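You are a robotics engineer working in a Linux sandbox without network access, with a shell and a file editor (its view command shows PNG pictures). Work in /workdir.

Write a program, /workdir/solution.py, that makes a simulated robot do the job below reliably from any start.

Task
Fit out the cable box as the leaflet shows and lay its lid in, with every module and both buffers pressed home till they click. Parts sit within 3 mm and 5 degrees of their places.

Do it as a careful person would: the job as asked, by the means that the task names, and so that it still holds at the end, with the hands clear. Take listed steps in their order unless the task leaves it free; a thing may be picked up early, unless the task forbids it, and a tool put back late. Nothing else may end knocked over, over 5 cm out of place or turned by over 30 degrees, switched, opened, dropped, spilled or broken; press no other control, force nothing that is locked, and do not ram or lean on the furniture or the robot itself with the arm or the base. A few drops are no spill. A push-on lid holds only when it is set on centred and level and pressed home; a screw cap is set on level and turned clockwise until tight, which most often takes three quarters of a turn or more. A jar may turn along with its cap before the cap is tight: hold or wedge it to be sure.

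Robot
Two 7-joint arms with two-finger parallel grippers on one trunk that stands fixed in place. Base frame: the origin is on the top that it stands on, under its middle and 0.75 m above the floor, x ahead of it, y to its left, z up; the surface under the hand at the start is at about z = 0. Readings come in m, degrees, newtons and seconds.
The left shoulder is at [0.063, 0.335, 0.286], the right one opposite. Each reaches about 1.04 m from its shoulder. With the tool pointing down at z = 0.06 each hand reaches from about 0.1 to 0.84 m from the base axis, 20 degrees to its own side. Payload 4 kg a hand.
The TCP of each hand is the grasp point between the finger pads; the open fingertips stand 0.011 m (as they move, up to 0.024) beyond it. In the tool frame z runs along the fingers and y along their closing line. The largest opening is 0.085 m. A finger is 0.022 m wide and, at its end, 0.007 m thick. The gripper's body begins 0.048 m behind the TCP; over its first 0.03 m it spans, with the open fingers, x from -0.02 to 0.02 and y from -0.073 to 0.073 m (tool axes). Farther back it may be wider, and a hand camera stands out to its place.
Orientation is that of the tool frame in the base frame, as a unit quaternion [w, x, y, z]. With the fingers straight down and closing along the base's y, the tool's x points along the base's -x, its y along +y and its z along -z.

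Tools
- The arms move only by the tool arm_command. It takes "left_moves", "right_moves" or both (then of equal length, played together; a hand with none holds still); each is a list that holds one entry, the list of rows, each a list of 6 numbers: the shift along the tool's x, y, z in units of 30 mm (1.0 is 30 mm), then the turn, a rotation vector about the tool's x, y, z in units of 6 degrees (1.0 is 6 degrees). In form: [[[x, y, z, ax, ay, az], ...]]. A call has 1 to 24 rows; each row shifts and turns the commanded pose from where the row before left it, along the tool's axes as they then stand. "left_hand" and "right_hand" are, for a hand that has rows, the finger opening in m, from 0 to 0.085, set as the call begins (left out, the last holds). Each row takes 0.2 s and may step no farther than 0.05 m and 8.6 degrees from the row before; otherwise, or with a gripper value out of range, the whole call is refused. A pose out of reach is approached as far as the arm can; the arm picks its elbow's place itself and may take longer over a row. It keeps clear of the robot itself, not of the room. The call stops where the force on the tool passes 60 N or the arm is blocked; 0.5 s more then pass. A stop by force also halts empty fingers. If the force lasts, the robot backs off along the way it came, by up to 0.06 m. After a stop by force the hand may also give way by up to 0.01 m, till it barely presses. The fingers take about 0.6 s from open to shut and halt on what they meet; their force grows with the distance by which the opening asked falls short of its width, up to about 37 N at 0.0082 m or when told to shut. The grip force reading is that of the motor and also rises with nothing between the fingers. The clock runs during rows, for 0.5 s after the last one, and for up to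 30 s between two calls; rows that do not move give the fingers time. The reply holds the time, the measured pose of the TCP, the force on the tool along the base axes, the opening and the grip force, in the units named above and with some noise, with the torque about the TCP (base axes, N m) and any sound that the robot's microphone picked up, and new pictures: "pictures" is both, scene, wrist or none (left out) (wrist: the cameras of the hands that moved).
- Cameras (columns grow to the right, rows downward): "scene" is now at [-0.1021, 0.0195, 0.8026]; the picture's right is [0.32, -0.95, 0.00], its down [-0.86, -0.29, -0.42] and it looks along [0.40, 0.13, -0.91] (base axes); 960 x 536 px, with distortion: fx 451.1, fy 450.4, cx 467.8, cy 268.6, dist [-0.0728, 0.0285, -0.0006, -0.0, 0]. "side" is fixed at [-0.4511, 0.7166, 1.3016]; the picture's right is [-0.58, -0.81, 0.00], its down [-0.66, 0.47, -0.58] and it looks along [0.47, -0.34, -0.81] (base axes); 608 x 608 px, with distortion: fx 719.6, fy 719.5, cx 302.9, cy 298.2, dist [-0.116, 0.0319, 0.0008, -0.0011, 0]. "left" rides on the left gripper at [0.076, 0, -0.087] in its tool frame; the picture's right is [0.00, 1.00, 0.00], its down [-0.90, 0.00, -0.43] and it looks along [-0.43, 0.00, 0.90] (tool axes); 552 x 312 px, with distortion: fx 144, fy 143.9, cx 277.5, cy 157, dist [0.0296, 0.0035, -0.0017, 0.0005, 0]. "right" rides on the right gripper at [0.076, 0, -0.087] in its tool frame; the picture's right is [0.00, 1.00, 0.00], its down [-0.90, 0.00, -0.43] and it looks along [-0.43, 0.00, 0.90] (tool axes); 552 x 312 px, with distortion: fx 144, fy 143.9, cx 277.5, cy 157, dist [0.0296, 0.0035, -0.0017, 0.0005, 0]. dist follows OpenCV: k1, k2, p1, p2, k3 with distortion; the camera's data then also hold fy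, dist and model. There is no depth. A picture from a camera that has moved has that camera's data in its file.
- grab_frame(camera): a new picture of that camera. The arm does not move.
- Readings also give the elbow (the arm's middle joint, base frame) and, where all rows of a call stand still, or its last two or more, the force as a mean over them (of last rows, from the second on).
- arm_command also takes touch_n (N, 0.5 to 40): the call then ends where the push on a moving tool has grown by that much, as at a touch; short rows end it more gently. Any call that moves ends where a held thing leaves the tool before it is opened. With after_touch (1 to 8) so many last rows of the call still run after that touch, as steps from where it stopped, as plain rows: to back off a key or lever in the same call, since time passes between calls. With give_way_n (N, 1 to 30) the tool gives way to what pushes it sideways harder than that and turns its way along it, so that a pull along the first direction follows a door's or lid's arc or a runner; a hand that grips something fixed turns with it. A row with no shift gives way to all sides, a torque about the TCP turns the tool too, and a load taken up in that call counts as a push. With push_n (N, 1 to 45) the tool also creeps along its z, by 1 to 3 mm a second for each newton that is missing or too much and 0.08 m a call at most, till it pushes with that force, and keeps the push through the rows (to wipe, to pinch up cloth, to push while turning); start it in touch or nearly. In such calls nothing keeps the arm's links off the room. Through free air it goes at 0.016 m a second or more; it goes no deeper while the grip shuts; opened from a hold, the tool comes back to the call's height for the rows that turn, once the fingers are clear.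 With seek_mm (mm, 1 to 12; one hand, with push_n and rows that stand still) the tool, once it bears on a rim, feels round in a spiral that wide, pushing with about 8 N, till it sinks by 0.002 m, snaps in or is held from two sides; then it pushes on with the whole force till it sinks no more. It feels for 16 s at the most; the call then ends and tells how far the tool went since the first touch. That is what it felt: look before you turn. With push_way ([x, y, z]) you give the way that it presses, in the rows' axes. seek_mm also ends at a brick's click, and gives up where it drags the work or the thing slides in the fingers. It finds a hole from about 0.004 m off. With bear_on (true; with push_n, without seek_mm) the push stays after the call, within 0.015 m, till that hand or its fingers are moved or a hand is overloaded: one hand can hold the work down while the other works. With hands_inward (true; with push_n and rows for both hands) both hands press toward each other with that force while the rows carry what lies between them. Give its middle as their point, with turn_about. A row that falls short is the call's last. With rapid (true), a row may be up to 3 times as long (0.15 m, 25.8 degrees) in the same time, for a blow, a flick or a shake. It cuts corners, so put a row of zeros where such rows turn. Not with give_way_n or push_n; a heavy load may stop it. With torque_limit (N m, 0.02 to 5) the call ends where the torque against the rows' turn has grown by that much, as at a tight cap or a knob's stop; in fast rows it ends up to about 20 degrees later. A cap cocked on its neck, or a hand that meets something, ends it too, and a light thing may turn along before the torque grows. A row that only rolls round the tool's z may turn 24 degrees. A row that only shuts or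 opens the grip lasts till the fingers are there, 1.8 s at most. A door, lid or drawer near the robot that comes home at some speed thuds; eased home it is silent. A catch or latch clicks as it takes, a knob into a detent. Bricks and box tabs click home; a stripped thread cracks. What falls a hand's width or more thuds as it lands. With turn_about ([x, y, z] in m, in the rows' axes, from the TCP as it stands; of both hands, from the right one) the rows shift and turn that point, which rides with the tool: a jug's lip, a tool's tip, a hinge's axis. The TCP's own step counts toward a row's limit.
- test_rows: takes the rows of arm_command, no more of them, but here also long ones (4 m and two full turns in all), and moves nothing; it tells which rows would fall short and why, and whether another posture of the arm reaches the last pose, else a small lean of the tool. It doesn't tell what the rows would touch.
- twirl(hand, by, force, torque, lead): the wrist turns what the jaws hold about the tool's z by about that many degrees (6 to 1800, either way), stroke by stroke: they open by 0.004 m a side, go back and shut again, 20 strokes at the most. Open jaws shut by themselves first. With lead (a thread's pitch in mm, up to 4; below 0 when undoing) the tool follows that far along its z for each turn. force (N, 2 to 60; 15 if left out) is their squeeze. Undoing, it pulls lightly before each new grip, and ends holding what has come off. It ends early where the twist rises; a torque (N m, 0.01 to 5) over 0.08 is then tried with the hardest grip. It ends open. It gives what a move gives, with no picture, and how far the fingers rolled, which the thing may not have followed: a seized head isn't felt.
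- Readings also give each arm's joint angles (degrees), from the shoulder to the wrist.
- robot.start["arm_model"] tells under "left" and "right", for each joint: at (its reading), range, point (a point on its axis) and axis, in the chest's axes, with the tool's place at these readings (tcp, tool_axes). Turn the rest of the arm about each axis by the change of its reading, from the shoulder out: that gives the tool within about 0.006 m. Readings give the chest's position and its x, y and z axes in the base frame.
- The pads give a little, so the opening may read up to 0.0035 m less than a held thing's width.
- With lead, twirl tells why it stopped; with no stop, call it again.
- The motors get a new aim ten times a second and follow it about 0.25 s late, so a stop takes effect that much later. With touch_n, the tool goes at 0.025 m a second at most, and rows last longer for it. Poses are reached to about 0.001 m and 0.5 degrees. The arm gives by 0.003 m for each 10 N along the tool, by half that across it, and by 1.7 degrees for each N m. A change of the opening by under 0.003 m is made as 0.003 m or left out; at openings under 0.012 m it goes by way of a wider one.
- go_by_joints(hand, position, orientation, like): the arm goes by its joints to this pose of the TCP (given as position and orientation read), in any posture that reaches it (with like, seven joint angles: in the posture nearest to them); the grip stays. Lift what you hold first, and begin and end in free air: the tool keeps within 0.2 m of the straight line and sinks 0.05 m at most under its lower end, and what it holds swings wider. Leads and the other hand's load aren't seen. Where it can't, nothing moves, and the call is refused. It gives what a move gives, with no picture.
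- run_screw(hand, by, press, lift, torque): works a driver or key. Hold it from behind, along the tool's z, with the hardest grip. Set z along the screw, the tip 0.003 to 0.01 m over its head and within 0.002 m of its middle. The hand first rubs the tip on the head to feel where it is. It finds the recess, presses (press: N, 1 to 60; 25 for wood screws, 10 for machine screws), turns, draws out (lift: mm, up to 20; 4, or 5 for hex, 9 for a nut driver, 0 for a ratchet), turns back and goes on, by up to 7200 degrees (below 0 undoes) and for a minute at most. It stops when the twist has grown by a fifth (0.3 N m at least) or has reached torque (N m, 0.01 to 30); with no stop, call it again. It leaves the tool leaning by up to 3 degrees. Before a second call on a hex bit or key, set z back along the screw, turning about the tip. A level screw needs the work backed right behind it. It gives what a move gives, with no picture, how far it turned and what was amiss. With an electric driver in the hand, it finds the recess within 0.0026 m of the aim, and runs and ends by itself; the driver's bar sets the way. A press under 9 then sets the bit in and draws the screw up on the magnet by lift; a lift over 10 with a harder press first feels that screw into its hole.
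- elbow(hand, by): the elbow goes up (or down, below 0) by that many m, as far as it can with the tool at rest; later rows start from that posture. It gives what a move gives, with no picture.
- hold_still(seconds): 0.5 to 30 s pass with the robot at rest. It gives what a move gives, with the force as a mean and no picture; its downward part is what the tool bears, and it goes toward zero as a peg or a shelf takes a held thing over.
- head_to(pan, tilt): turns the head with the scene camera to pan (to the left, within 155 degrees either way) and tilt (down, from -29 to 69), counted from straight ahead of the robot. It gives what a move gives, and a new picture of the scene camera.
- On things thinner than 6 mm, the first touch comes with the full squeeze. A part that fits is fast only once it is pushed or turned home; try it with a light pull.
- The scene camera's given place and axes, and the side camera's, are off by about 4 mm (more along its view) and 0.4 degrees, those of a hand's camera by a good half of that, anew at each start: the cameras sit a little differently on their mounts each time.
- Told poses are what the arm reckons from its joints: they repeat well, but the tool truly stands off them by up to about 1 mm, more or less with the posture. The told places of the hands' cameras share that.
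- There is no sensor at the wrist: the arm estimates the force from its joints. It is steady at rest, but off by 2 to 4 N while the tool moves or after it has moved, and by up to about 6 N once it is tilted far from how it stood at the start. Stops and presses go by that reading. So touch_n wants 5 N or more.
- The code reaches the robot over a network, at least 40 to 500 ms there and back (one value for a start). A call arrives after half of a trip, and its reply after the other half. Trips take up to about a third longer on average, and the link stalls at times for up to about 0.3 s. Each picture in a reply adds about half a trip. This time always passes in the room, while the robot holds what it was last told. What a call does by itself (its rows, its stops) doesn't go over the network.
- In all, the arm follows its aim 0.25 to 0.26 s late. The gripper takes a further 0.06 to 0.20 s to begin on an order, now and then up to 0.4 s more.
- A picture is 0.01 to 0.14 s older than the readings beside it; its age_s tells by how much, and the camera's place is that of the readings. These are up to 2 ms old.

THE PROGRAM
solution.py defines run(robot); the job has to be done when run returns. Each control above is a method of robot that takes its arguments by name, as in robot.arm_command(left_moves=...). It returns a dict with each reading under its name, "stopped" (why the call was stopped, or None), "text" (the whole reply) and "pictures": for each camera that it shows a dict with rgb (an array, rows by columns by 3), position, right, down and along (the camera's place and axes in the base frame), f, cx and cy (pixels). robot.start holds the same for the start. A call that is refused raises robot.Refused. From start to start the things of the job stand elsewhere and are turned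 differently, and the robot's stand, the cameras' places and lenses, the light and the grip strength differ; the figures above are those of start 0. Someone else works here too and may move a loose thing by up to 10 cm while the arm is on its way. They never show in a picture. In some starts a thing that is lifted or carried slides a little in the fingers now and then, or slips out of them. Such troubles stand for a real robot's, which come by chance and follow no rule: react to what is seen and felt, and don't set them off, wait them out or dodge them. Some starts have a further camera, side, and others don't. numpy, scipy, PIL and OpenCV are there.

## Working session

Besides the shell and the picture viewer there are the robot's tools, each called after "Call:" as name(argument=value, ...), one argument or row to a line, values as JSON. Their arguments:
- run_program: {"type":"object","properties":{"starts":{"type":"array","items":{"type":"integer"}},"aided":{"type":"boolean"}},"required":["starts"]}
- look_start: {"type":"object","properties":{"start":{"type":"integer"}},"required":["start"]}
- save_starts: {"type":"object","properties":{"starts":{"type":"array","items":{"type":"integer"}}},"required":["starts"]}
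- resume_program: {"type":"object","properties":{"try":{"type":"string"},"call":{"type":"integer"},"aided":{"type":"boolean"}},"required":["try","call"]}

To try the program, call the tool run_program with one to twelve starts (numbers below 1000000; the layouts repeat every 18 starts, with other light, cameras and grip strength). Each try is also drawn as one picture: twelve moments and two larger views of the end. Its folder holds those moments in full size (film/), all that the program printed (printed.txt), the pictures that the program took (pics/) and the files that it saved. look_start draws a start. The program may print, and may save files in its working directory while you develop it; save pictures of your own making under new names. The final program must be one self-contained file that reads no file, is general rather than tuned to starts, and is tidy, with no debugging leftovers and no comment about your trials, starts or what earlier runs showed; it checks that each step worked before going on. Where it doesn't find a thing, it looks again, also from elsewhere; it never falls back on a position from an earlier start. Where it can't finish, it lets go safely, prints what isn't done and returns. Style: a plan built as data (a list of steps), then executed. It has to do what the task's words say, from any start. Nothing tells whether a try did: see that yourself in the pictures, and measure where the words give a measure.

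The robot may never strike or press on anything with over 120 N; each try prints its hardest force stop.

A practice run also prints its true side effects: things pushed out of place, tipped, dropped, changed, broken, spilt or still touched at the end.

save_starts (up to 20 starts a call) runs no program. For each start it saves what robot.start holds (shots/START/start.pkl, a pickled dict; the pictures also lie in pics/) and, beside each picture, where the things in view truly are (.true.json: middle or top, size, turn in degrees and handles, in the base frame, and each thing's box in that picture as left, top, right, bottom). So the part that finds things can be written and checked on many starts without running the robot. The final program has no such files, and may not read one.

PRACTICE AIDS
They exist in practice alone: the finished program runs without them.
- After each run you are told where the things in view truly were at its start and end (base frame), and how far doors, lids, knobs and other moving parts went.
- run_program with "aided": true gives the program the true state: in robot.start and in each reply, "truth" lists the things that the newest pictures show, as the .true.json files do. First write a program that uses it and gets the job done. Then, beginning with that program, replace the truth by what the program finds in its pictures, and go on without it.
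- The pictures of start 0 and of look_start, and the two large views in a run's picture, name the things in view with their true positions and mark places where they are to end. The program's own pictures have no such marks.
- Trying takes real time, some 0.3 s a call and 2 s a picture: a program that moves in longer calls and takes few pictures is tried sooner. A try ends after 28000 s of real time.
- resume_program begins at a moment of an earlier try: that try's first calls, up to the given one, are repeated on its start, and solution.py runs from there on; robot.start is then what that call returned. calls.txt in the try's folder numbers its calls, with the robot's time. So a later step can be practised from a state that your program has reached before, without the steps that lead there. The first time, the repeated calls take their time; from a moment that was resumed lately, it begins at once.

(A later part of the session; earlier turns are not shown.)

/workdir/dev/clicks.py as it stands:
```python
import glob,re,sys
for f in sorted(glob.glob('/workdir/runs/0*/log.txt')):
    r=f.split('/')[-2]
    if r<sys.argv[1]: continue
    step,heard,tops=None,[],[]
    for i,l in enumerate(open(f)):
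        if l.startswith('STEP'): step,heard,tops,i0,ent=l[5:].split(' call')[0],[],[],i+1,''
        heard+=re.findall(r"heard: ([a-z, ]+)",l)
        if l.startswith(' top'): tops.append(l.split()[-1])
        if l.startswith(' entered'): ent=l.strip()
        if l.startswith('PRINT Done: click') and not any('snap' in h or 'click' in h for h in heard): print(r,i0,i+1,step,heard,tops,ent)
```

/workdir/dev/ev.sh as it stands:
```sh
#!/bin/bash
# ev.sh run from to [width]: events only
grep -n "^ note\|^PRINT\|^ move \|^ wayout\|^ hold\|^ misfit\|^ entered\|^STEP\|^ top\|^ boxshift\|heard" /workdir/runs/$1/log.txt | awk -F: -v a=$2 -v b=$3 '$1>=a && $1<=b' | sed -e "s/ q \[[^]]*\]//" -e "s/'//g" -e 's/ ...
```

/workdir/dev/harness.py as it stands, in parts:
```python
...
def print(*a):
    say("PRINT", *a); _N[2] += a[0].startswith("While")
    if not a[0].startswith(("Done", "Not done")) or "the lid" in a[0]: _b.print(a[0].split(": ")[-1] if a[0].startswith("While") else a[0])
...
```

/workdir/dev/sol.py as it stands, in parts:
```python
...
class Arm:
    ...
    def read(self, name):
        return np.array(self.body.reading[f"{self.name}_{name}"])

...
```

Call:
run_program(
  starts=[126,145,146,129,148,131,132,133,116,117,120,121],
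)

```text
start 126: the program ran to its end; ended at 2724 s after 1001 calls; force stops 1, the hardest at 60 N; side effects: none; picture: runs/044_start126/film.png
truly, at the start (base frame, m): cable box middle [0.196, 0.121, 0.029], turned -90.0 degrees; cord grommet middle [0.369, 0.63, 0.015], turned 25.0 degrees; cord grommet middle [-0.009, 0.312, 0.015], turned 19.0 degrees; flap frame middle [0.349, 0.359, 0.011], turned -89.0 degrees; flap lid middle [0.366, -0.049, 0.009], turned -89.0 degrees; switch module middle [0.166, -0.104, 0.016], turned 101.0 degrees; socket module middle [0.267, -0.087, 0.016], turned -129.0 degrees; socket module middle [0.189, -0.295, 0.016], turned 66.0 degrees; charger module middle [0.144, -0.212, 0.016], turned -127.0 degrees; data module middle [0.048, 0.156, 0.016], turned 176.0 degrees; lid buffer middle [0.183, 0.325, 0.006], turned 153.0 degrees; lid buffer middle [0.102, 0.149, 0.006], turned -175.0 degrees; cable box leaflet middle [0.544, 0.168, 0.132], turned -87.0 degrees; buffer holder middle [0.222, 0.426, 0.006], turned -89.0 degrees
truly, at the end (base frame, m): cable box middle [0.176, 0.116, 0.029], turned -87.0 degrees; cord grommet middle [0.185, -0.042, 0.043], turned -87.0 degrees; cord grommet middle [0.168, 0.274, 0.043], turned 93.0 degrees; flap frame middle [0.329, 0.059, 0.012], turned -95.0 degrees; flap lid middle [0.394, -0.051, 0.009], turned -94.0 degrees; switch module middle [0.182, 0.227, 0.026], turned 93.0 degrees; socket module middle [0.185, 0.172, 0.024], turned -87.0 degrees; socket module middle [0.188, 0.117, 0.024], turned -87.0 degrees; charger module middle [0.191, 0.062, 0.024], turned 93.0 degrees; data module middle [0.195, 0.007, 0.024], turned 93.0 degrees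; lid buffer middle [0.183, 0.325, 0.006], turned 153.0 degrees; lid buffer middle [0.102, 0.149, 0.006], turned -175.0 degrees; buffer holder middle [0.222, 0.426, 0.006], turned -89.0 degrees; cable box leaflet middle [0.544, 0.168, 0.132], turned -87.0 degrees
the grommet slipped out of the fingers.
the frame slipped out of the fingers.
the frame is not to be found.
the frame slipped out of the fingers.
the frame is not to be found.
the frame is not to be found.
DEV CAP

start 145: the program ran to its end; ended at 1578 s after 714 calls; force stops 0; side effects: none; picture: runs/044_start145/film.png
truly, at the start (base frame, m): 
truly, at the end (base frame, m): cable box middle [0.23, -0.221, 0.025], turned -95.0 degrees; cord grommet middle [0.217, -0.379, 0.039], turned 85.0 degrees; cord grommet middle [0.243, -0.063, 0.039], turned 85.0 degrees; flap frame middle [0.23, -0.222, 0.05], turned -95.0 degrees; flap lid middle [0.24, -0.223, 0.066], turned 85.0 degrees; socket module middle [0.246, -0.167, 0.021], turned -95.0 degrees; socket module middle [0.242, -0.222, 0.021], turned 85.0 degrees; charger module middle [0.237, -0.277, 0.021], turned -95.0 degrees; data module middle [0.233, -0.332, 0.021], turned -95.0 degrees; lid buffer middle [0.206, -0.089, 0.048], turned -44.0 degrees
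the socket slipped out of the fingers.
the grommet slipped out of the fingers.
Done: lay the lid into the frame.

start 146: the program ran to its end; ended at 1306 s after 580 calls; force stops 0; side effects: none; picture: runs/044_start146/film.png
truly, at the start (base frame, m): cable box middle [0.322, -0.23, 0.029], turned -40.0 degrees; cord grommet middle [0.157, -0.33, 0.015], turned -23.0 degrees; cord grommet middle [0.246, -0.357, 0.015], turned 135.0 degrees; flap frame middle [0.289, 0.039, 0.011], turned -42.0 degrees; flap lid middle [0.589, -0.169, 0.009], turned -37.0 degrees; switch module middle [0.497, -0.517, 0.016], turned -103.0 degrees; socket module middle [0.67, -0.397, 0.016], turned 11.0 degrees; socket module middle [0.515, -0.368, 0.016], turned 87.0 degrees; charger module middle [0.584, -0.438, 0.016], turned -152.0 degrees; data module middle [0.347, -0.471, 0.016], turned -63.0 degrees; lid buffer middle [0.145, -0.254, 0.006], turned 79.0 degrees; lid buffer middle [-0.027, -0.105, 0.006], turned 83.0 degrees; cable box leaflet middle [0.552, 0.087, 0.132], turned -40.0 degrees
truly, at the end (base frame, m): cable box middle [0.32, -0.231, 0.029], turned -40.0 degrees; cord grommet middle [0.198, -0.13, 0.043], turned -40.0 degrees; cord grommet middle [0.443, -0.332, 0.043], turned 140.0 degrees; flap frame middle [0.32, -0.231, 0.054], turned -40.0 degrees; flap lid middle [0.326, -0.224, 0.07], turned -40.0 degrees; lid buffer middle [0.397, -0.341, 0.052], turned 160.0 degrees
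Done: lay the lid into the frame.

start 129: the program ran to its end; ended at 1201 s after 560 calls; force stops 0; side effects: none; picture: runs/044_start129/film.png
truly, at the start (base frame, m): cable box middle [0.203, -0.135, 0.02], turned -46.0 degrees; cord grommet middle [0.065, -0.226, 0.006], turned -147.0 degrees; cord grommet middle [0.01, -0.113, 0.006], turned -96.0 degrees; flap frame middle [0.223, 0.108, 0.002], turned -54.0 degrees; flap lid middle [0.437, -0.167, 0.0], turned -50.0 degrees; switch module middle [0.409, -0.421, 0.007], turned 176.0 degrees; socket module middle [0.338, -0.322, 0.007], turned -164.0 degrees; socket module middle [0.217, -0.474, 0.007], turned 23.0 degrees; charger module middle [0.135, -0.264, 0.007], turned -134.0 degrees; data module middle [0.189, -0.352, 0.007], turned -54.0 degrees; lid buffer middle [-0.027, 0.129, -0.003], turned 168.0 degrees; lid buffer middle [-0.057, 0.201, -0.003], turned -157.0 degrees; cable box leaflet middle [0.479, 0.105, 0.123], turned -50.0 degrees
truly, at the end (base frame, m): cable box middle [0.219, -0.152, 0.02], turned -46.0 degrees; cord grommet middle [0.329, -0.267, 0.034], turned -46.0 degrees; cord grommet middle [0.109, -0.038, 0.034], turned 134.0 degrees; flap frame middle [0.22, -0.153, 0.045], turned -46.0 degrees; flap lid middle [0.227, -0.146, 0.061], turned -46.0 degrees; lid buffer middle [0.104, -0.083, 0.043], turned 15.0 degrees
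Done: lay the lid into the frame.

start 148: the program ran to its end; ended at 1594 s after 653 calls; force stops 0; side effects: none; picture: runs/044_start148/film.png
truly, at the start (base frame, m): cable box middle [0.214, -0.392, 0.02], turned -134.0 degrees; cord grommet middle [-0.123, 0.013, 0.006], turned 178.0 degrees; cord grommet middle [-0.249, -0.048, 0.006], turned 90.0 degrees; flap frame middle [0.222, 0.044, 0.002], turned -49.0 degrees; flap lid middle [0.488, -0.227, 0.0], turned -50.0 degrees; switch module middle [0.421, -0.387, 0.008], turned 90.0 degrees; socket module middle [0.571, -0.589, 0.008], turned -47.0 degrees; socket module middle [0.432, -0.526, 0.008], turned -153.0 degrees; charger module middle [0.138, -0.192, 0.008], turned 28.0 degrees; data module middle [0.498, -0.464, 0.008], turned -40.0 degrees; lid buffer middle [-0.074, -0.052, -0.002], turned 80.0 degrees; cable box leaflet middle [0.493, 0.044, 0.124], turned -49.0 degrees; buffer holder middle [0.101, 0.021, -0.003], turned -50.0 degrees
truly, at the end (base frame, m): cable box middle [0.187, -0.47, 0.02], turned -135.0 degrees; cord grommet middle [0.074, -0.581, 0.034], turned -136.0 degrees; flap frame middle [0.187, -0.47, 0.045], turned -135.0 degrees; flap lid middle [0.195, -0.477, 0.061], turned -136.0 degrees; lid buffer middle [0.07, -0.536, 0.043], turned -11.0 degrees
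the box is not where it was.
Done: lay the lid into the frame.

start 131: the program ran to its end; ended at 1701 s after 717 calls; force stops 0; side effects: none; picture: runs/044_start131/film.png
truly, at the start (base frame, m): cable box middle [0.29, -0.154, 0.022], turned -51.0 degrees; cord grommet middle [-0.114, 0.155, 0.008], turned 59.0 degrees; cord grommet middle [-0.182, 0.0, 0.008], turned 10.0 degrees; flap frame middle [0.288, 0.089, 0.004], turned -50.0 degrees; flap lid middle [0.507, -0.202, 0.002], turned -51.0 degrees; switch module middle [0.42, -0.457, 0.01], turned 147.0 degrees; socket module middle [0.545, -0.535, 0.01], turned 98.0 degrees; socket module middle [0.19, -0.324, 0.01], turned -11.0 degrees; charger module middle [0.521, -0.426, 0.01], turned -177.0 degrees; data module middle [0.189, -0.223, 0.01], turned -57.0 degrees; lid buffer middle [0.104, -0.097, 0.0], turned 91.0 degrees; lid buffer middle [0.046, -0.091, 0.0], turned 128.0 degrees; cable box leaflet middle [0.552, 0.065, 0.126], turned -49.0 degrees; buffer holder middle [0.147, 0.064, 0.011], turned -50.0 degrees
truly, at the end (base frame, m): cable box middle [0.29, -0.154, 0.022], turned -51.0 degrees; cord grommet middle [0.19, -0.032, 0.036], turned 129.0 degrees; cord grommet middle [0.39, -0.278, 0.036], turned -51.0 degrees; flap frame middle [0.289, -0.155, 0.047], turned -51.0 degrees; flap lid middle [0.297, -0.148, 0.063], turned -51.0 degrees; lid buffer middle [0.18, -0.076, 0.045], turned 19.0 degrees
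the switch slipped out of the fingers.
the grommet slipped out of the fingers.
Done: lay the lid into the frame.

start 132: the program ran to its end; ended at 1246 s after 590 calls; force stops 0; side effects: none; picture: runs/044_start132/film.png
truly, at the start (base frame, m): cable box middle [0.249, -0.17, 0.02], turned -42.0 degrees; cord grommet middle [-0.193, 0.083, 0.006], turned 141.0 degrees; cord grommet middle [-0.092, -0.244, 0.006], turned -44.0 degrees; flap frame middle [0.206, 0.084, 0.002], turned -41.0 degrees; flap lid middle [0.453, -0.18, 0.0], turned -43.0 degrees; switch module middle [0.555, -0.484, 0.008], turned 50.0 degrees; socket module middle [0.224, -0.36, 0.008], turned -97.0 degrees; socket module middle [0.312, -0.441, 0.008], turned 91.0 degrees; charger module middle [0.45, -0.365, 0.008], turned 162.0 degrees; data module middle [0.472, -0.537, 0.008], turned 54.0 degrees; lid buffer middle [-0.016, -0.097, -0.003], turned 38.0 degrees; lid buffer middle [0.074, -0.223, -0.003], turned -172.0 degrees; cable box leaflet middle [0.496, 0.086, 0.123], turned -42.0 degrees
truly, at the end (base frame, m): cable box middle [0.243, -0.166, 0.02], turned -43.0 degrees; cord grommet middle [0.358, -0.275, 0.034], turned 137.0 degrees; cord grommet middle [0.128, -0.057, 0.034], turned 137.0 degrees; flap frame middle [0.244, -0.166, 0.045], turned -43.0 degrees; flap lid middle [0.251, -0.158, 0.061], turned -43.0 degrees; lid buffer middle [0.314, -0.281, 0.043], turned 159.0 degrees; lid buffer middle [0.125, -0.102, 0.043], turned 16.0 degrees
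Done: lay the lid into the frame.

start 133: the program ran to its end; ended at 2081 s after 764 calls; force stops 0; side effects: none; picture: runs/044_start133/film.png
truly, at the start (base frame, m): cable box middle [0.239, -0.14, 0.027], turned -47.0 degrees; cord grommet middle [0.147, 0.342, 0.013], turned -137.0 degrees; cord grommet middle [-0.013, 0.15, 0.013], turned -166.0 degrees; flap frame middle [0.204, 0.136, 0.009], turned -45.0 degrees; flap lid middle [0.472, -0.154, 0.007], turned -53.0 degrees; switch module middle [0.444, -0.443, 0.015], turned -37.0 degrees; socket module middle [0.31, -0.354, 0.015], turned -148.0 degrees; socket module middle [0.415, -0.344, 0.015], turned -173.0 degrees; charger module middle [0.329, -0.504, 0.015], turned -20.0 degrees; data module middle [0.166, -0.277, 0.015], turned 81.0 degrees; lid buffer middle [0.088, 0.018, 0.004], turned -10.0 degrees; lid buffer middle [0.139, -0.195, 0.004], turned 70.0 degrees; cable box leaflet middle [0.506, 0.106, 0.131], turned -47.0 degrees
truly, at the end (base frame, m): cable box middle [0.239, -0.14, 0.027], turned -47.0 degrees; cord grommet middle [0.345, -0.257, 0.041], turned -47.0 degrees; flap frame middle [0.239, -0.139, 0.052], turned -47.0 degrees; flap lid middle [0.247, -0.132, 0.068], turned -47.0 degrees; lid buffer middle [0.125, -0.068, 0.05], turned -179.0 degrees; lid buffer middle [0.301, -0.259, 0.05], turned 81.0 degrees
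the fingers did not come down on the table.
the buffer slipped out of the fingers.
the fingers did not close on the buffer as they should.
the fingers did not close on the buffer as they should.
Done: lay the lid into the frame.

start 116: the program ran to its end; ended at 1645 s after 653 calls; force stops 0; side effects: none; picture: runs/044_start116/film.png
truly, at the start (base frame, m): 
truly, at the end (base frame, m): 
the switch slipped out of the fingers.
the charger slipped out of the fingers.
the grommet slipped out of the fingers.
something is in the way of the grommet.
the grommet slipped out of the fingers.
the fingers did not close on the grommet as they should.
the fingers did not close on the grommet as they should.
the fingers did not close on the grommet as they should.
DEV CAP

start 117: the program ran to its end; ended at 1273 s after 565 calls; force stops 0; side effects: none; picture: runs/044_start117/film.png
truly, at the start (base frame, m): cable box middle [0.152, 0.066, 0.022], turned 97.0 degrees; cord grommet middle [-0.005, 0.098, 0.008], turned 108.0 degrees; cord grommet middle [0.13, 0.448, 0.008], turned -9.0 degrees; flap frame middle [0.439, 0.27, 0.004], turned -87.0 degrees; flap lid middle [0.447, -0.102, 0.002], turned -70.0 degrees; switch module middle [0.325, -0.338, 0.009], turned 139.0 degrees; socket module middle [0.479, -0.328, 0.009], turned 72.0 degrees; socket module middle [0.224, -0.199, 0.009], turned -176.0 degrees; charger module middle [0.143, -0.244, 0.009], turned 62.0 degrees; data module middle [0.288, -0.101, 0.009], turned 146.0 degrees; lid buffer middle [0.164, 0.31, -0.001], turned -163.0 degrees; lid buffer middle [0.284, 0.376, 0.001], turned 44.0 degrees; cable box leaflet middle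 [0.647, 0.086, 0.125], turned -86.0 degrees
truly, at the end (base frame, m): cable box middle [0.156, 0.042, 0.022], turned 96.0 degrees; cord grommet middle [0.14, 0.2, 0.036], turned -84.0 degrees; flap frame middle [0.156, 0.042, 0.047], turned 96.0 degrees; flap lid middle [0.146, 0.04, 0.063], turned -85.0 degrees; data module middle [0.133, 0.15, 0.018], turned -84.0 degrees; lid buffer middle [0.203, -0.084, 0.045], turned 72.0 degrees; lid buffer middle [0.178, 0.174, 0.045], turned -173.0 degrees
no hand can press on the frame.
Done: lay the lid into the frame.

start 120: the program ran to its end; ended at 1387 s after 614 calls; force stops 0; side effects: none; picture: runs/044_start120/film.png
truly, at the start (base frame, m): cable box middle [0.3, -0.291, 0.022], turned 38.0 degrees; cord grommet middle [-0.158, 0.151, 0.008], turned 80.0 degrees; cord grommet middle [0.252, -0.101, 0.008], turned 4.0 degrees; flap frame middle [0.222, 0.09, 0.004], turned -37.0 degrees; flap lid middle [0.581, -0.171, 0.002], turned -44.0 degrees; switch module middle [0.528, -0.606, 0.01], turned 118.0 degrees; socket module middle [0.492, -0.309, 0.01], turned -143.0 degrees; socket module middle [0.427, -0.412, 0.01], turned 102.0 degrees; charger module middle [0.404, -0.53, 0.01], turned -82.0 degrees; data module middle [0.606, -0.401, 0.01], turned -26.0 degrees; lid buffer middle [-0.035, -0.069, -0.001], turned -122.0 degrees; lid buffer middle [0.079, -0.247, -0.001], turned 91.0 degrees; cable box leaflet middle [0.516, 0.119, 0.126], turned -39.0 degrees
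truly, at the end (base frame, m): cable box middle [0.3, -0.29, 0.022], turned 38.0 degrees; cord grommet middle [0.426, -0.193, 0.036], turned -142.0 degrees; flap frame middle [0.301, -0.29, 0.047], turned 38.0 degrees; flap lid middle [0.295, -0.282, 0.063], turned 38.0 degrees; switch module middle [0.206, -0.348, 0.018], turned 38.0 degrees; socket module middle [0.293, -0.281, 0.018], turned -142.0 degrees; socket module middle [0.249, -0.315, 0.018], turned -142.0 degrees; charger module middle [0.336, -0.247, 0.018], turned 38.0 degrees; data module middle [0.38, -0.213, 0.018], turned 38.0 degrees; lid buffer middle [0.219, -0.398, 0.045], turned 74.0 degrees; lid buffer middle [0.425, -0.238, 0.045], turned 31.0 degrees
Done: lay the lid into the frame.

start 121: the program ran to its end; ended at 2564 s after 1003 calls; force stops 0; side effects: none; picture: runs/044_start121/film.png
truly, at the start (base frame, m): 
truly, at the end (base frame, m): cable box middle [0.364, -0.197, 0.027], turned -96.0 degrees; flap frame middle [0.364, -0.197, 0.052], turned -96.0 degrees; flap lid middle [0.374, -0.199, 0.068], turned -96.0 degrees; switch module middle [0.386, -0.088, 0.023], turned 84.0 degrees; socket module middle [0.375, -0.198, 0.023], turned 84.0 degrees; socket module middle [0.381, -0.143, 0.023], turned -96.0 degrees; charger module middle [0.37, -0.253, 0.023], turned 84.0 degrees; data module middle [0.365, -0.307, 0.023], turned -96.0 degrees; lid buffer middle [0.342, -0.064, 0.05], turned 10.0 degrees
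the box is not where it was.
the socket slipped out of the fingers.
the data module slipped out of the fingers.
the grommet slipped out of the fingers.
the grommet slipped out of the fingers.
Done: lay the lid into the frame.
```

```bash
cd /workdir && python dev/clicks.py 044; grep -n "^STEP" runs/044_start126/log.txt | cut -c1-70; wc -l runs/044_start126/log.txt; dev/ev.sh 044_start126 80 260 150
```

```text
112:STEP click the switch into bay 1 call 66
165:STEP click a socket into bay 2 call 99
216:STEP click a socket into bay 3 call 130
271:STEP click the charger into bay 4 call 165
351:STEP click the data module into bay 5 call 219
431:STEP slide a grommet into the left notch call 273
592:STEP slide a grommet into the right notch call 387
657:STEP set the frame on the box call 429
1555 runs/044_start126/log.txt
80: note data module (48.5 156.0 -2.8 -3.7 0.0) sup 0.90 n160 score 0.70 ok
100: note buffer (111.1 150.6 6.1 -173.5 90.0) sup 0.62 n0 score 0.69 ok
110: note buffer (191.1 321.7 6.1 -208.5 90.0) sup 0.75 n0 score 0.81 ok
111: boxshift None 9.6s
112:STEP click the switch into bay 1 call 66
120: note switch (166.7 -103.4 -0.3 -259.2 0.0) sup 0.93 n180 score 0.71 ok
121: move switch right SEAT take 0.4 (166.0 -99.7 40.7 -79.2 15.0) op65 give 0.7 (208.5 235.9 48.7 -90.4 15.0) op57 0.3s
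127: note switch (166.7 -103.3 -0.3 -259.2 0.0) sup 0.89 n76 ok
139: note switch (208.4 232.1 89.2 89.6 0.1) sup 0.69 n81 ok
140: hold [-0.1  0.1 -0. ] [-0.  0.  0.]
141: note box (196.2 122.0 -0.3 -90.4 0.0) sup 0.86 n275 ok
145: note switch (207.9 232.5 29.6 89.6 0.4) sup 0.80 n82 ok
146: hold [ 0.  -0.2  0.1] [-0.  0.  0.]
147: note box (196.0 121.8 -0.3 -90.4 0.0) sup 0.74 n341 ok
155:   c95 t334 (208.6 236.1 47.5 -90.4 14.9) F [0.5, -2.3, 2.8] w44.8 [heard: snap]
156: entered True [-0.8 -0.2 -1.9]
160: misfit switch aside 0.8 high -1.9 askew 0.2
163: note box (196.0 122.2 -0.3 -90.4 0.0) sup 0.80 n369 ok
164:PRINT Done: click the switch into bay 1.
165:STEP click a socket into bay 2 call 99
173: note socket (267.0 -86.7 -0.3 51.5 0.0) sup 0.85 n180 score 0.56 ok
174: move socket right SEAT take 0.3 (267.0 -86.7 41.2 -128.5 0.0) op65 give 0.3 (208.3 177.1 49.2 -90.4 0.0) op57 0.3s
180: note socket (267.0 -86.8 -0.3 51.4 0.0) sup 0.87 n57 ok
192: note socket (207.9 177.4 84.4 89.5 0.1) sup 0.59 n78 ok
193: hold [-0.1  0.   4.7] [ 0.   0.  -0.1]
194: note box (196.2 122.1 -0.3 -90.4 0.0) sup 0.86 n297 ok
198: note socket (208.5 177.3 29.8 89.9 0.2) sup 0.56 n79 ok
199: hold [-0.1 -0.   4.8] [ 0.   0.  -0.1]
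200: note box (196.1 121.7 -0.3 -90.4 0.0) sup 0.84 n387 ok
206:   c126 t388 (208.6 177.9 49.7 -90.6 0.3) F [-1.8, -8.5, 24.0] w44.8 [heard: snap]  
207: entered True [-1.5  0.1 -4.9]
211: misfit socket aside 1.4 high -4.9 askew 0.4
214: note box (196.0 122.0 -0.3 -90.4 0.0) sup 0.85 n374 ok
215:PRINT Done: click a socket into bay 2.
216:STEP click a socket into bay 3 call 130
227: note socket (189.0 -294.2 -0.3 66.6 0.0) sup 0.96 n171 score 0.79 ok
228: move socket left SEAT take 0.6 (190.5 -290.8 40.7 -113.4 15.0) op65 give 0.8 (208.0 118.2 48.7 89.6 15.0) op57 0.3s
234: note socket (189.3 -294.4 -0.3 66.6 0.0) sup 0.90 n74 ok
246: note socket (207.9 122.8 89.2 -90.2 0.1) sup 0.71 n81 ok
247: hold [-0.5  0.2 -0.2] [ 0. -0. -0.]
248: note box (195.6 121.8 -0.3 -90.4 0.0) sup 0.98 n360 ok
252: note socket (207.2 121.7 29.1 -90.7 0.2) sup 0.66 n81 ok
253: hold [-0.7  0.4 -0.2] [0.  0.1 0.1]
254: note box (195.3 122.0 -0.3 -90.4 0.0) sup 0.93 n362 ok
```

```bash
cd /workdir && dev/ev.sh 044_start126 657 1555 140; grep -n "stopped\|force" runs/044_start126/log.txt | grep -v "touch" | cut -c1-260 | head
```

```text
657:STEP set the frame on the box call 429
664: note frame (348.5 359.1 -0.3 -88.9 0.0) sup 0.94 n923 score 0.72 ok
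665: move frame left SEAT take 1.1 (409.7 360.3 27.7 -268.9 0.0) op30 give 0.5 (256.7 122.0 70.7 89.7 0.0) op38 0.2s
671: note frame (348.4 359.3 -0.3 -88.9 0.0) sup 0.88 n318 ok
679:PRINT  the frame slipped out of the fingers.
709: note frame (195.2 106.0 -0.3 89.4 0.0) sup 0.25 n1111 score 0.22 REJECTED
716: note frame (176.4 105.4 30.3 -81.4 22.0) sup 0.52 n743 score 0.46 REJECTED
723: note frame (280.6 126.9 23.2 -81.5 24.7) sup 0.52 n874 score 0.44 REJECTED
730: note frame (183.4 136.9 23.6 -90.9 7.4) sup 0.30 n969 score 0.25 REJECTED
737: note frame (192.4 111.9 15.9 -86.3 17.5) sup 0.37 n647 score 0.35 REJECTED
793: note frame (180.5 108.9 -0.3 89.3 0.0) sup 0.40 n1165 score 0.24 REJECTED
800: note frame (170.4 105.5 19.7 -80.3 5.1) sup 0.35 n686 score 0.30 REJECTED
807: note frame (186.0 119.9 15.0 -81.7 7.4) sup 0.37 n686 score 0.33 REJECTED
814: note frame (168.2 102.1 21.4 -81.6 15.6) sup 0.42 n777 score 0.32 REJECTED
821: note frame (179.7 111.0 39.2 -90.1 2.6) sup 0.45 n893 score 0.36 REJECTED
877: note frame (80.7 -222.5 -0.3 -100.0 0.0) sup 0.12 n1376 REJECTED
884: note frame (181.4 90.3 24.1 -78.3 26.9) sup 0.44 n596 score 0.36 REJECTED
891: note frame (163.3 107.7 25.2 -81.1 12.8) sup 0.38 n798 score 0.33 REJECTED
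898: note frame (181.9 138.1 19.7 -90.3 8.0) sup 0.34 n800 score 0.34 REJECTED
905: note frame (279.8 133.0 33.6 -81.5 29.4) sup 0.47 n1169 score 0.40 REJECTED
906:PRINT  the frame is not to be found.
932: note frame (168.0 94.0 -0.3 89.8 0.0) sup 0.28 n1273 score 0.22 REJECTED
939: note frame (176.1 111.7 26.0 -90.8 8.4) sup 0.39 n828 score 0.36 REJECTED
946: note frame (176.3 92.6 18.8 -81.5 12.3) sup 0.39 n927 score 0.33 REJECTED
953: note frame (180.0 103.4 18.9 -88.0 7.6) sup 0.31 n817 score 0.25 REJECTED
960: note frame (165.5 60.2 93.9 -88.9 31.5) sup 0.21 n481 score 0.24 REJECTED
1017: note frame (192.5 100.0 -0.3 89.5 0.0) sup 0.30 n1393 score 0.25 REJECTED
1024: note frame (281.8 125.5 22.7 -86.2 37.2) sup 0.46 n734 score 0.41 REJECTED
1031: note frame (275.9 131.4 29.4 -82.1 23.3) sup 0.62 n972 score 0.47 ok
1038: note frame (275.8 131.1 29.4 -82.2 23.3) sup 0.63 n965 score 0.47 ok
1039: move frame right SEAT take 0.6 (342.5 140.4 30.9 -82.2 23.3) op38 give 0.1 (256.7 122.0 70.7 -90.3 0.0) op38 0.3s
1049: note frame (276.4 130.8 29.4 -81.9 23.3) sup 0.58 n359 ok
1056:PRINT  the frame slipped out of the fingers.
1086: note frame (178.7 106.0 -0.3 -267.3 0.0) sup 0.37 n996 score 0.25 REJECTED
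1093: note frame (177.7 106.5 29.8 -86.7 7.7) sup 0.53 n853 score 0.47 ok
1100: note frame (179.0 106.7 29.8 -86.2 7.7) sup 0.40 n866 score 0.37 REJECTED
1156: note frame (189.8 106.2 -0.3 -269.9 0.0) sup 0.31 n891 score 0.22 REJECTED
1163: note frame (333.5 118.8 45.6 -114.8 42.0) sup 0.29 n762 score 0.27 REJECTED
1170: note frame (327.9 146.7 33.3 -102.8 20.6) sup 0.26 n783 score 0.24 REJECTED
1177: note frame (169.2 91.7 29.4 -86.8 5.3) sup 0.39 n884 score 0.37 REJECTED
1184: note frame (336.5 152.5 76.0 -119.8 40.5) sup 0.31 n808 score 0.27 REJECTED
1241: note frame (338.5 70.9 -0.3 84.8 0.0) sup 0.34 n2209 score 0.31 REJECTED
1248: note frame (166.7 112.6 35.6 -86.7 9.6) sup 0.51 n801 score 0.41 REJECTED
1255: note frame (339.3 69.7 -0.3 84.4 0.0) sup 0.32 n954 score 0.32 REJECTED
1262: note frame (334.2 60.9 -3.2 -94.3 8.5) sup 0.51 n1208 score 0.43 REJECTED
1269: note frame (217.7 62.6 47.8 -94.1 46.7) sup 0.31 n835 score 0.28 REJECTED
1270:PRINT  the frame is not to be found.
1299: note frame (181.8 110.3 -0.3 -86.6 0.0) sup 0.37 n1102 score 0.26 REJECTED
1306: note frame (181.0 107.4 14.6 -86.8 12.0) sup 0.41 n726 score 0.38 REJECTED
1313: note frame (183.3 97.0 46.3 -86.8 13.5) sup 0.31 n869 score 0.33 REJECTED
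1320: note frame (174.6 86.8 19.8 -86.7 14.1) sup 0.37 n819 score 0.34 REJECTED
1327: note frame (181.6 108.2 -0.3 -85.5 0.0) sup 0.34 n455 score 0.29 REJECTED
1384: note frame (170.9 96.7 -0.3 -266.8 0.0) sup 0.35 n1027 score 0.24 REJECTED
1391: note frame (166.1 128.6 16.0 -86.8 2.9) sup 0.57 n492 score 0.44 REJECTED
1398: note frame (173.6 100.2 11.8 -88.5 6.8) sup 0.25 n965 score 0.25 REJECTED
1405: note frame (174.4 96.6 -0.3 -266.8 0.0) sup 0.34 n840 score 0.26 REJECTED
1412: note frame (185.8 12.9 57.6 -90.3 47.0) sup 0.21 n657 score 0.19 REJECTED
1468: note frame (189.9 95.8 -0.3 -266.9 0.0) sup 0.41 n1066 score 0.29 REJECTED
1475: note frame (162.6 132.9 29.6 -87.6 10.4) sup 0.35 n801 score 0.29 REJECTED
1482: note frame (176.0 108.4 33.5 -86.8 6.0) sup 0.50 n1038 score 0.42 REJECTED
1489: note frame (172.7 106.1 26.5 -87.0 7.5) sup 0.41 n649 score 0.36 REJECTED
1496: note frame (195.4 96.7 -0.3 -266.8 0.0) sup 0.52 n463 score 0.41 REJECTED
1497:PRINT  the frame is not to be found.
1524: note frame (188.5 104.6 -0.3 -263.5 0.0) sup 0.28 n1103 score 0.25 REJECTED
1531: note frame (176.0 103.2 10.9 -86.4 9.5) sup 0.34 n696 score 0.33 REJECTED
1538: note frame (166.6 100.9 13.4 -86.7 10.3) sup 0.37 n648 score 0.35 REJECTED
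1545: note frame (172.9 76.8 47.9 -86.8 1.1) sup 0.50 n760 score 0.40 REJECTED
1552: note frame (185.1 109.3 -0.3 -262.8 0.0) sup 0.24 n451 score 0.25 REJECTED
152:   c92 t326 cpu101 arm {'right_moves': 2, 'push_n': 10, 'seek_mm': 4, 'push_way': [0.262, -0.002, 0.965]} (208.8 235.1 55.0 | yaw -90.5 tilt 15.0) q [76, 63, -2, 51, 5, 81, 11] F [0.5, -0.9, 2.5] w44.8  stopped in row 2 (right hand): it sank and bears agai
310:   c190 t518 cpu105 arm {'left_moves': 2, 'push_n': 10, 'seek_mm': 4, 'push_way': [-0.004, -0.007, 1.0]} (208.1 67.5 60.2 | yaw 89.3 tilt 1.0) q [56, 26, -4, 132, 2, 21, 29] F [-2.6, -0.3, 4.0] w44.8  stopped in row 2 (left hand): it sank and bears again, 
495:   c325 t797 cpu126 arm {'right_moves': 4} (524.5 -153.0 95.8 | yaw -91.0 tilt 0.2) q [20, 39, -1, 93, 1, 49, 68] F [1.5, 0.7, -1.6] w0.0  stopped in row 4 (right hand): the held thing left the tool; the commanded pose is now the measured one 
680:   c445 t1040 cpu132 go_ {'hand': 'left', 'like': [57.0, 23.0, 0.0, 120.0, 1.0, 56.0, 2.0]} (231.8 114.8 159.7 | yaw -260.1 tilt 6.2) q [52, 12, -3, 125, 5, 48, 21] F [-0.7, -1.8, 0.7] w0.0  stopped (left hand): the force on the tool passed its limit at 60
1063:   c690 t1791 cpu272 go_ {'hand': 'right', 'like': [76.0, 35.0, 0.0, 97.0, 27.0, 46.0, 85.0]} (300.7 105.9 116.9 | yaw -32.7 tilt 15.1) q [70, 39, 1, 90, 17, 56, 67] F [-2.8, 2.0, 0.2] w0.0  stopped (right hand): the held thing left the tool; the commande
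```

View /workdir/runs/044_start126/film.png

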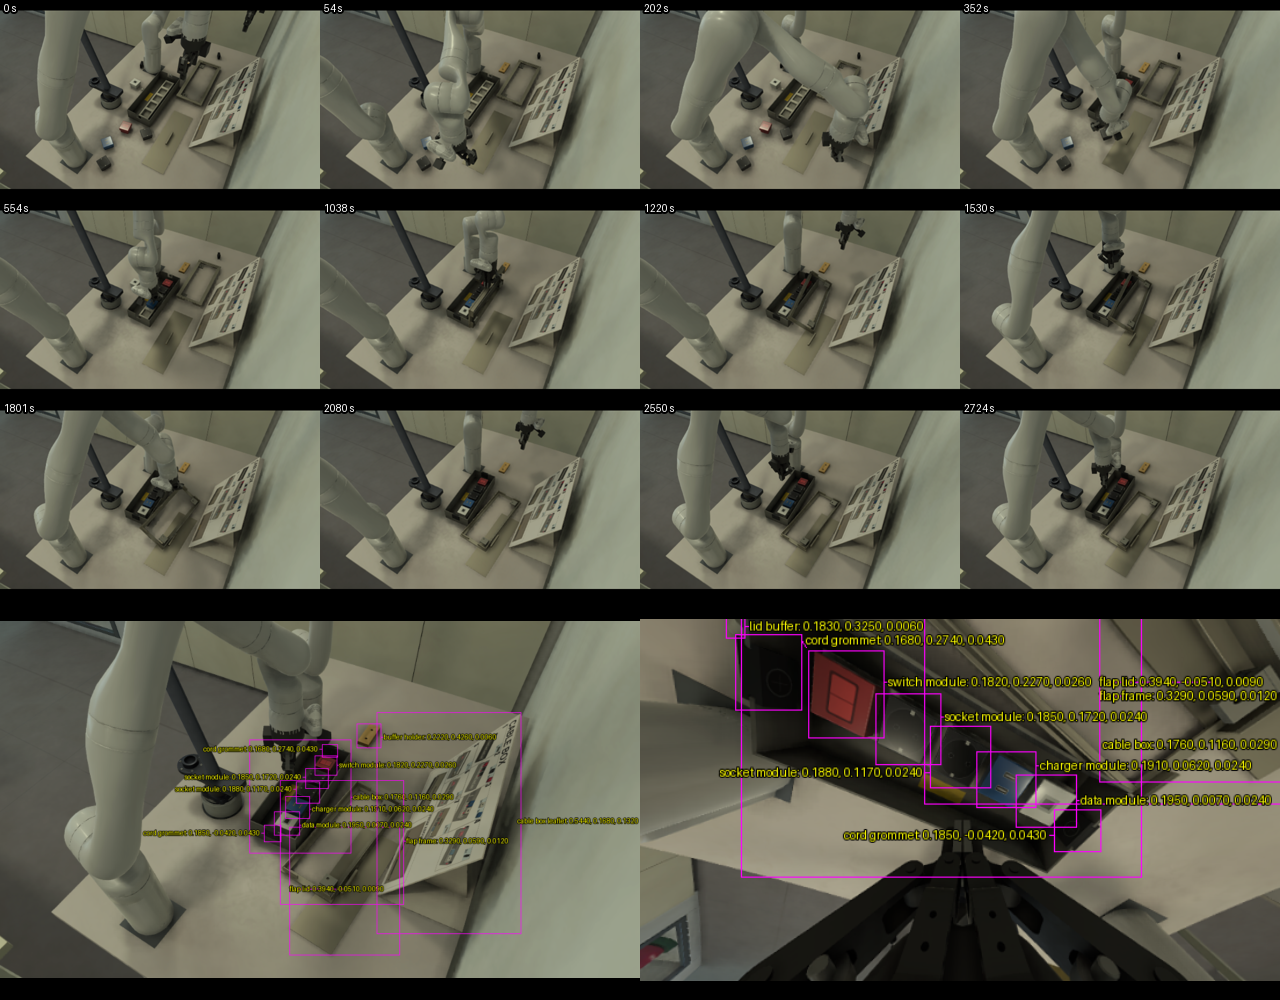

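```bash
cd /workdir && cat dev/lg.sh; dev/lg.sh 044_start126 666 684 330; echo; dev/lg.sh 044_start126 1047 1066 260; echo; dev/lg.sh 044_start126 148 160 260; ls runs/044_start126/film
```

```text
#!/bin/bash
# lg.sh run from to  : compact log lines
sed -n "$2,$3p" /workdir/runs/$1/log.txt | sed -e "s/'//g" -e 's/ q \[[^]]*\]//' -e 's/stopped in row \([0-9]*\).*changed by.*/TOUCH r\1/' -e 's/\(left\|right\)_moves: /n/' -e 's/ cpu[0-9]*//' -e 's/, like: \[[^]]*\]//' -e 's/| yaw //g' -e 's/ tilt / /g' -e 's/^ *//' -e 's/ *$//' | grep -v "test_rows.*every row" | awk '/^view/{printf " v%s", $2; next} {printf "\n%s", $0}' | cut -c1-${4:-170}; echo

c434 t1014 arm {n1, left_hand: 0.03} (348.9 399.3 143.1 -90.1 20.0) F [-0.8, -2.5, 0.9] w30.1
c435 t1022 go_ {hand: left} (409.6 360.6 94.3 -268.9 0.2) F [0.7, -1.5, 0.1] w30.1
c437 t1023 arm {n1, pictures: wrist} (409.7 360.6 94.4 -268.9 0.2) F [0.9, -1.5, -0.2] w30.1 v87
note frame (348.4 359.3 -0.3 -88.9 0.0) sup 0.88 shown 318 score 0.00 ok
c438 t1024 arm {n1} (410.0 360.6 93.0 -268.9 0.2) F [0.0, -1.5, 0.8] w30.1
c439 t1027 arm {n12, touch_n: 6} (410.1 360.2 34.5 -268.9 0.5) F [0.2, -1.1, -0.7] w30.1
c440 t1029 arm {n3, touch_n: 6} (408.8 360.0 27.4 -269.0 0.5) F [0.8, -1.8, 0.2] w30.1
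c441 t1031 arm {n1, left_hand: 0.0} (408.8 360.0 27.4 -269.0 0.5) F [0.2, -2.4, 0.6] w17.6
c442 t1032 arm {n2} (408.7 360.4 32.2 -268.9 0.6) F [-0.9, -1.6, -4.4] w17.6
c443 t1034 arm {n6} (410.4 360.2 95.2 -268.9 0.2) F [-0.3, -0.9, -5.1] w17.6
c444 t1038 go_ {hand: left} (257.7 122.6 160.5 89.8 0.8) F [1.5, 4.3, 16.8] w6.8
PRINT While trying to set the frame on the box: the frame slipped out of the fingers.
c445 t1040 go_ {hand: left} (231.8 114.8 159.7 -260.1 6.2) F [-0.7, -1.8, 0.7] w0.0  stopped (left hand): the force on the tool passed its limit at 60 N (the readings are from after the stop); the commanded pose is now the measured one
c446 t1042 go_ {hand: left} (196.4 123.7 127.8 29.7 20.2) F [1.3, -2.2, 0.4] w0.0
c447 t1043 arm {n1, pictures: wrist} (196.7 123.5 128.1 29.8 20.1) F [1.6, -1.8, 0.3] w0.0 v88
c448 t1049 go_ {hand: left} (196.6 123.1 128.0 -150.0 19.9) F [-2.3, -2.2, -1.0] w0.0



c679 t1771 arm {n1, pictures: wrist} (342.5 140.8 97.1 -82.0 23.4) F [-2.6, 1.3, 1.9] w38.0 v195
note frame (276.4 130.8 29.4 -81.9 23.3) sup 0.58 shown 359 score 0.00 ok
c680 t1772 arm {n1} (342.5 140.7 97.1 -82.0 23.4) F [-2.6, 1.4, 1.9] w38.0
c681 t1775 arm {n13, touch_n: 6} (343.6 140.5 36.3 -82.0 23.0) F [-3.5, 0.4, 0.6] w38.0
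c682 t1776 arm {n2, touch_n: 6} (343.7 140.2 31.6 -81.9 23.4) F [-3.1, 1.2, 0.7] w38.0
c683 t1778 arm {n1, right_hand: 0.0} (343.5 140.5 32.0 -81.9 23.5) F [-4.1, 1.8, 1.9] w17.6
c684 t1778 arm {n1} (344.1 140.1 34.4 -82.1 23.1) F [-2.9, 2.1, -5.2] w17.6
c685 t1780 arm {n6} (342.3 141.0 99.2 -81.5 23.6) F [-2.1, -0.2, -4.0] w4.9
PRINT While trying to set the frame on the box: the frame slipped out of the fingers.
c686 t1783 go_ {hand: right} (279.4 105.0 123.3 -90.2 0.3) F [-1.9, 1.0, -2.4] w4.0
c687 t1784 arm {n1, pictures: wrist} (279.2 104.9 122.9 -90.2 0.1) F [-2.4, 0.9, -1.7] w4.0 v196
c688 t1786 go_ {hand: right} (344.6 52.8 94.9 -120.1 0.3) F [-3.8, 1.5, -2.2] w3.6
c689 t1787 arm {n1, pictures: wrist} (344.7 53.0 94.5 -120.0 0.3) F [-3.4, 2.4, -1.8] w3.6 v197
c690 t1791 go_ {hand: right} (300.7 105.9 116.9 -32.7 15.1) F [-2.8, 2.0, 0.2] w0.0  stopped (right hand): the held thing left the tool; the commanded pose is now the measured one
c691 t1802 go_ {hand: right} (279.0 131.8 128.3 -269.8 19.8) F [-1.7, -0.7, -2.4] w0.0
c692 t1802 arm {n1, pictures: wrist} (279.1 131.9 128.3 -269.8 19.8) F [-1.7, -0.7, -2.4] w0.0 v198



c88 t318 arm {n1, touch_n: 6} (208.7 235.2 70.9 -90.3 15.2) F [-0.8, 0.0, 1.8] w44.8
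c89 t319 arm {n3, touch_n: 6} (208.8 235.5 67.1 -90.3 15.2) F [-2.1, -1.2, 2.6] w44.8
c90 t321 arm {n16, touch_n: 6} (209.3 236.0 63.1 -90.3 15.2) F [-1.0, -1.1, 3.2] w44.8  TOUCH r7
c91 t322 arm {n14, touch_n: 6} (209.3 235.9 63.1 -90.3 15.2) F [-0.9, -0.8, 3.2] w44.8  TOUCH r4
c92 t326 arm {n2, push_n: 10, seek_mm: 4, push_way: [0.262, -0.002, 0.965]} (208.8 235.1 55.0 -90.5 15.0) F [0.5, -0.9, 2.5] w44.8  stopped in row 2 (right hand): it sank and bears again, or is held from two sides; the commanded pose is now the measured one [s
c93 t328 arm {n8, touch_n: 6} (208.8 235.2 55.0 -90.5 15.0) F [0.7, -0.6, 2.2] w44.8  TOUCH r4
c94 t329 arm {n8, touch_n: 6} (208.8 235.2 55.0 -90.5 15.0) F [0.7, -0.5, 2.1] w44.8  TOUCH r4
c95 t334 arm {n23, touch_n: 25} (208.6 236.1 47.5 -90.4 14.9) F [0.5, -2.3, 2.8] w44.8 [heard: snap] TOUCH r20
entered True [-0.8 -0.2 -1.9]
c96 t335 arm {n1, right_hand: 0.057} (208.1 234.8 47.6 -90.5 15.0) F [0.1, -0.4, 2.0] w57.2
c97 t337 arm {n4} (208.4 235.2 70.8 -90.4 14.9) F [-1.2, -0.6, -1.9] w57.2
c98 t338 arm {n5} (208.7 235.2 131.0 -90.4 14.8) F [-0.9, 1.7, -0.6] w57.2
misfit switch aside 0.8 high -1.9 askew 0.2

00_0s.png
01_54s.png
02_202s.png
03_352s.png
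04_554s.png
05_1038s.png
06_1220s.png
07_1530s.png
08_1801s.png
09_2080s.png
10_2550s.png
11_2724s.png
```

```bash
cd /workdir && python - <<'E'
import glob,re,collections
c=collections.Counter()
for f in sorted(glob.glob('runs/0*/log.txt')):
    r=f.split('/')[1]
    if r[:3] in('036','023','035'): tag='(forced)'
    else: tag=''
    L=open(f).read().split('\n')
    for i,l in enumerate(L):
        m=re.search(r'PRINT.*the ([a-z ]+) slipped out',l)
        if m:
            name=m.group(1).split('the ')[-1]
            ws=[]
            for k in list(range(i-4,i))+list(range(i+1,i+4)):
                w=re.search(r' w(-?[\d.]+)',L[k]) if k<len(L) else None
                if w: ws.append(w.group(1)+('L' if 'left the tool' in L[k] else '')+('|' if k==i-1 else ''))
            if not tag: c[name]+=1
            last=[w for w in ws if w.endswith('|')]
            if name in('frame','lid') or (not tag and not any('L' in w for w in ws)): print(r,i+1,tag,name,' '.join(ws))
print(c)
E
for r in runs/0{17,18,19,2,3,4}*/log.txt; do grep -c "Done: set the frame" $r; done | sort | uniq -c
```

```text
022_start26 671  frame 29.6 17.6 17.6 0.0L| 0.0 0.0
022_start26 976  lid 6.8 6.8 6.8 0.0L| 0.0 0.0
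025_start58 587  grommet 29.6 0.0 0.0 0.0| 0.0 0.0
027_start58 91  grommet 58.0 38.0 36.8 35.6| 35.6 35.6
029_start58 149  grommet 35.6 34.4 37.6| 34.0 34.0
030_start58 120  grommet 49.6 29.6 25.6 0.0| 0.0 0.0
034_start73 884  frame 17.5 17.5 17.3 0.0L| 0.0 0.0
036_start85 683 (forced) frame 38.1 17.7 17.7 0.0L| 0.0 0.0
037_start95 928  frame 11.6 0.0L 0.0| 0.0 0.0
040_start103 882  lid 26.7 6.7 6.7 0.0L| 0.0 0.0
040_start103 937  lid 7.3 6.7 6.7 0.0L| 0.0 0.0
044_start126 679  frame 17.6 17.6 17.6 6.8| 0.0 0.0 0.0
044_start126 1056  frame 38.0 17.6 17.6 4.9| 4.0 4.0
Counter({'grommet': 31, 'buffer': 6, 'socket': 6, 'frame': 5, 'switch': 4, 'charger': 3, 'lid': 3, 'data module': 2})
     27 0
     71 1
```

```bash
cd /workdir && grep -n "^STEP" runs/044_start116/log.txt | cut -c1-70; n=$(grep -n "^STEP slide" runs/044_start116/log.txt | head -1 | cut -d: -f1); dev/ev.sh 044_start116 $n 2000 190
```

```text
102:STEP click the switch into bay 1 call 58
213:STEP click a socket into bay 2 call 130
262:STEP click a socket into bay 3 call 159
351:STEP click the charger into bay 4 call 222
507:STEP click the data module into bay 5 call 330
556:STEP slide a grommet into the left notch call 359
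556:STEP slide a grommet into the left notch call 359
565: note grommet (148.0 -48.5 -4.2 -158.7 0.0) sup 0.96 n108 score 0.76 ok
566: move grommet left SEAT take 0.2 (148.0 -48.5 35.0 -248.7 0.0) op32 give 0.4 (288.4 24.8 63.0 -178.6 0.0) op24 0.5s
575: note grommet (147.8 -48.4 -4.2 -158.6 0.0) sup 0.92 n35 ok
584:PRINT  the grommet slipped out of the fingers.
613: note box (291.9 -133.6 -4.2 -88.6 0.0) sup 0.93 n2170 ok
620: note box (291.3 -134.1 -4.2 -88.9 0.0) sup 0.90 n487 ok
621: note grommet (256.4 2.7 1.2 63.0 31.7) sup 0.75 n64 score 0.55 ok
629: note box (291.9 -134.1 -4.2 -88.5 0.0) sup 0.90 n768 ok
630: note grommet (255.6 3.1 2.4 63.1 32.2) sup 0.71 n88 score 0.57 ok
631: move grommet right via (234.3 89.6 -4.2 0.0 0.0) take 3.2 (254.4 -18.4 33.6 -27.0 43.0) op24 give 0.9 (234.3 81.1 32.7 -90.0 30.0) op32 3.4s
652:PRINT  something is in the way of the grommet.
726: note box (292.1 -132.9 -4.2 -88.7 0.0) sup 0.88 n2333 ok
733: note box (292.0 -133.0 -4.2 -88.7 0.0) sup 0.94 n955 ok
734: note grommet (268.5 -193.7 4.3 -178.7 80.8) sup 0.52 n93 score 0.42 REJECTED
742: note box (292.0 -133.1 -4.2 -88.7 0.0) sup 0.96 n646 ok
743: note grommet (246.4 -189.1 3.6 0.1 85.9) sup 0.61 n95 score 0.41 REJECTED
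751: note box (292.0 -132.7 -4.2 -88.6 0.0) sup 0.90 n541 ok
752: note grommet (238.1 -188.2 6.7 -175.2 19.7) sup 0.30 n156 score 0.28 REJECTED
760: note box (292.0 -132.9 -4.2 -88.7 0.0) sup 0.92 n675 ok
761: note grommet (237.2 -235.8 6.2 1.1 69.2) sup 0.48 n113 score 0.38 REJECTED
817: note box (292.1 -132.8 -4.2 -88.7 0.0) sup 0.91 n2454 ok
824: note box (292.4 -133.2 -4.2 -89.0 0.0) sup 0.93 n517 ok
825: note grommet (276.9 -186.5 7.0 4.1 85.5) sup 0.47 n73 score 0.33 REJECTED
834: note box (292.4 -133.6 -4.2 -88.9 0.0) sup 0.90 n505 ok
835: note grommet (264.4 -176.8 16.8 -88.8 90.0) sup 0.78 n99 score 0.52 ok
844: note box (292.4 -133.7 -4.2 -89.1 0.0) sup 0.86 n517 ok
845: note grommet (264.4 -176.7 16.8 -89.2 90.0) sup 0.76 n99 score 0.53 ok
846: move grommet left via (293.2 310.5 14.7 -225.0 90.0) take 0.9 (266.9 -191.7 35.5 0.8 6.9) op39 give 1.6 (313.3 311.6 28.1 -225.0 45.0) op39 17.8s
855: note grommet (262.5 -176.6 16.8 -89.2 90.0) sup 0.79 n36 ok
865:PRINT  the grommet slipped out of the fingers.
894: note box (292.0 -133.2 -4.2 -88.7 0.0) sup 0.89 n630 ok
901: note box (292.1 -133.6 -4.2 -88.8 0.0) sup 0.94 n42 ok
902: note grommet (361.1 198.7 23.0 51.2 73.0) sup 0.69 n121 score 0.50 ok
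909: note box (292.1 -133.8 -4.2 -88.8 0.0) sup 0.98 n66 ok
910: note grommet (361.6 199.3 25.3 49.3 68.7) sup 0.90 n122 score 0.71 ok
911: move grommet left via (543.4 177.1 1.6 90.0 90.0) take 3.1 (385.2 212.3 41.9 -208.0 37.7) op39 give 1.9 (543.4 192.1 29.5 -180.0 0.0) op39 40.4s
921: note grommet (361.4 199.3 25.3 49.3 68.7) sup 0.83 n67 ok
929:PRINT  the fingers did not close on the grommet as they should.
936: note box (291.0 -134.0 -4.2 -88.7 0.0) sup 0.95 n106 ok
937: note grommet (360.7 199.5 25.3 50.1 68.7) sup 0.76 n88 score 0.56 ok
938: move grommet left via (131.6 -30.4 1.6 -90.0 90.0) take 3.8 (384.1 212.9 41.9 -27.2 37.7) op39 give 2.1 (131.6 -45.4 29.5 -180.0 0.0) op39 44.0s
944: note grommet (360.6 199.5 25.3 50.1 68.7) sup 0.84 n35 ok
952:PRINT  the fingers did not close on the grommet as they should.
959: note grommet (360.7 199.1 25.3 52.3 68.7) sup 0.83 n125 score 0.60 ok
960: move grommet left via (543.4 177.1 1.6 90.0 90.0) take 5.2 (383.6 213.3 41.9 -205.0 37.7) op39 give 1.9 (543.4 192.1 29.5 -180.0 0.0) op39 49.7s
966: note grommet (360.8 199.0 25.3 52.2 68.7) sup 0.86 n63 ok
974:PRINT  the fingers did not close on the grommet as they should.
```

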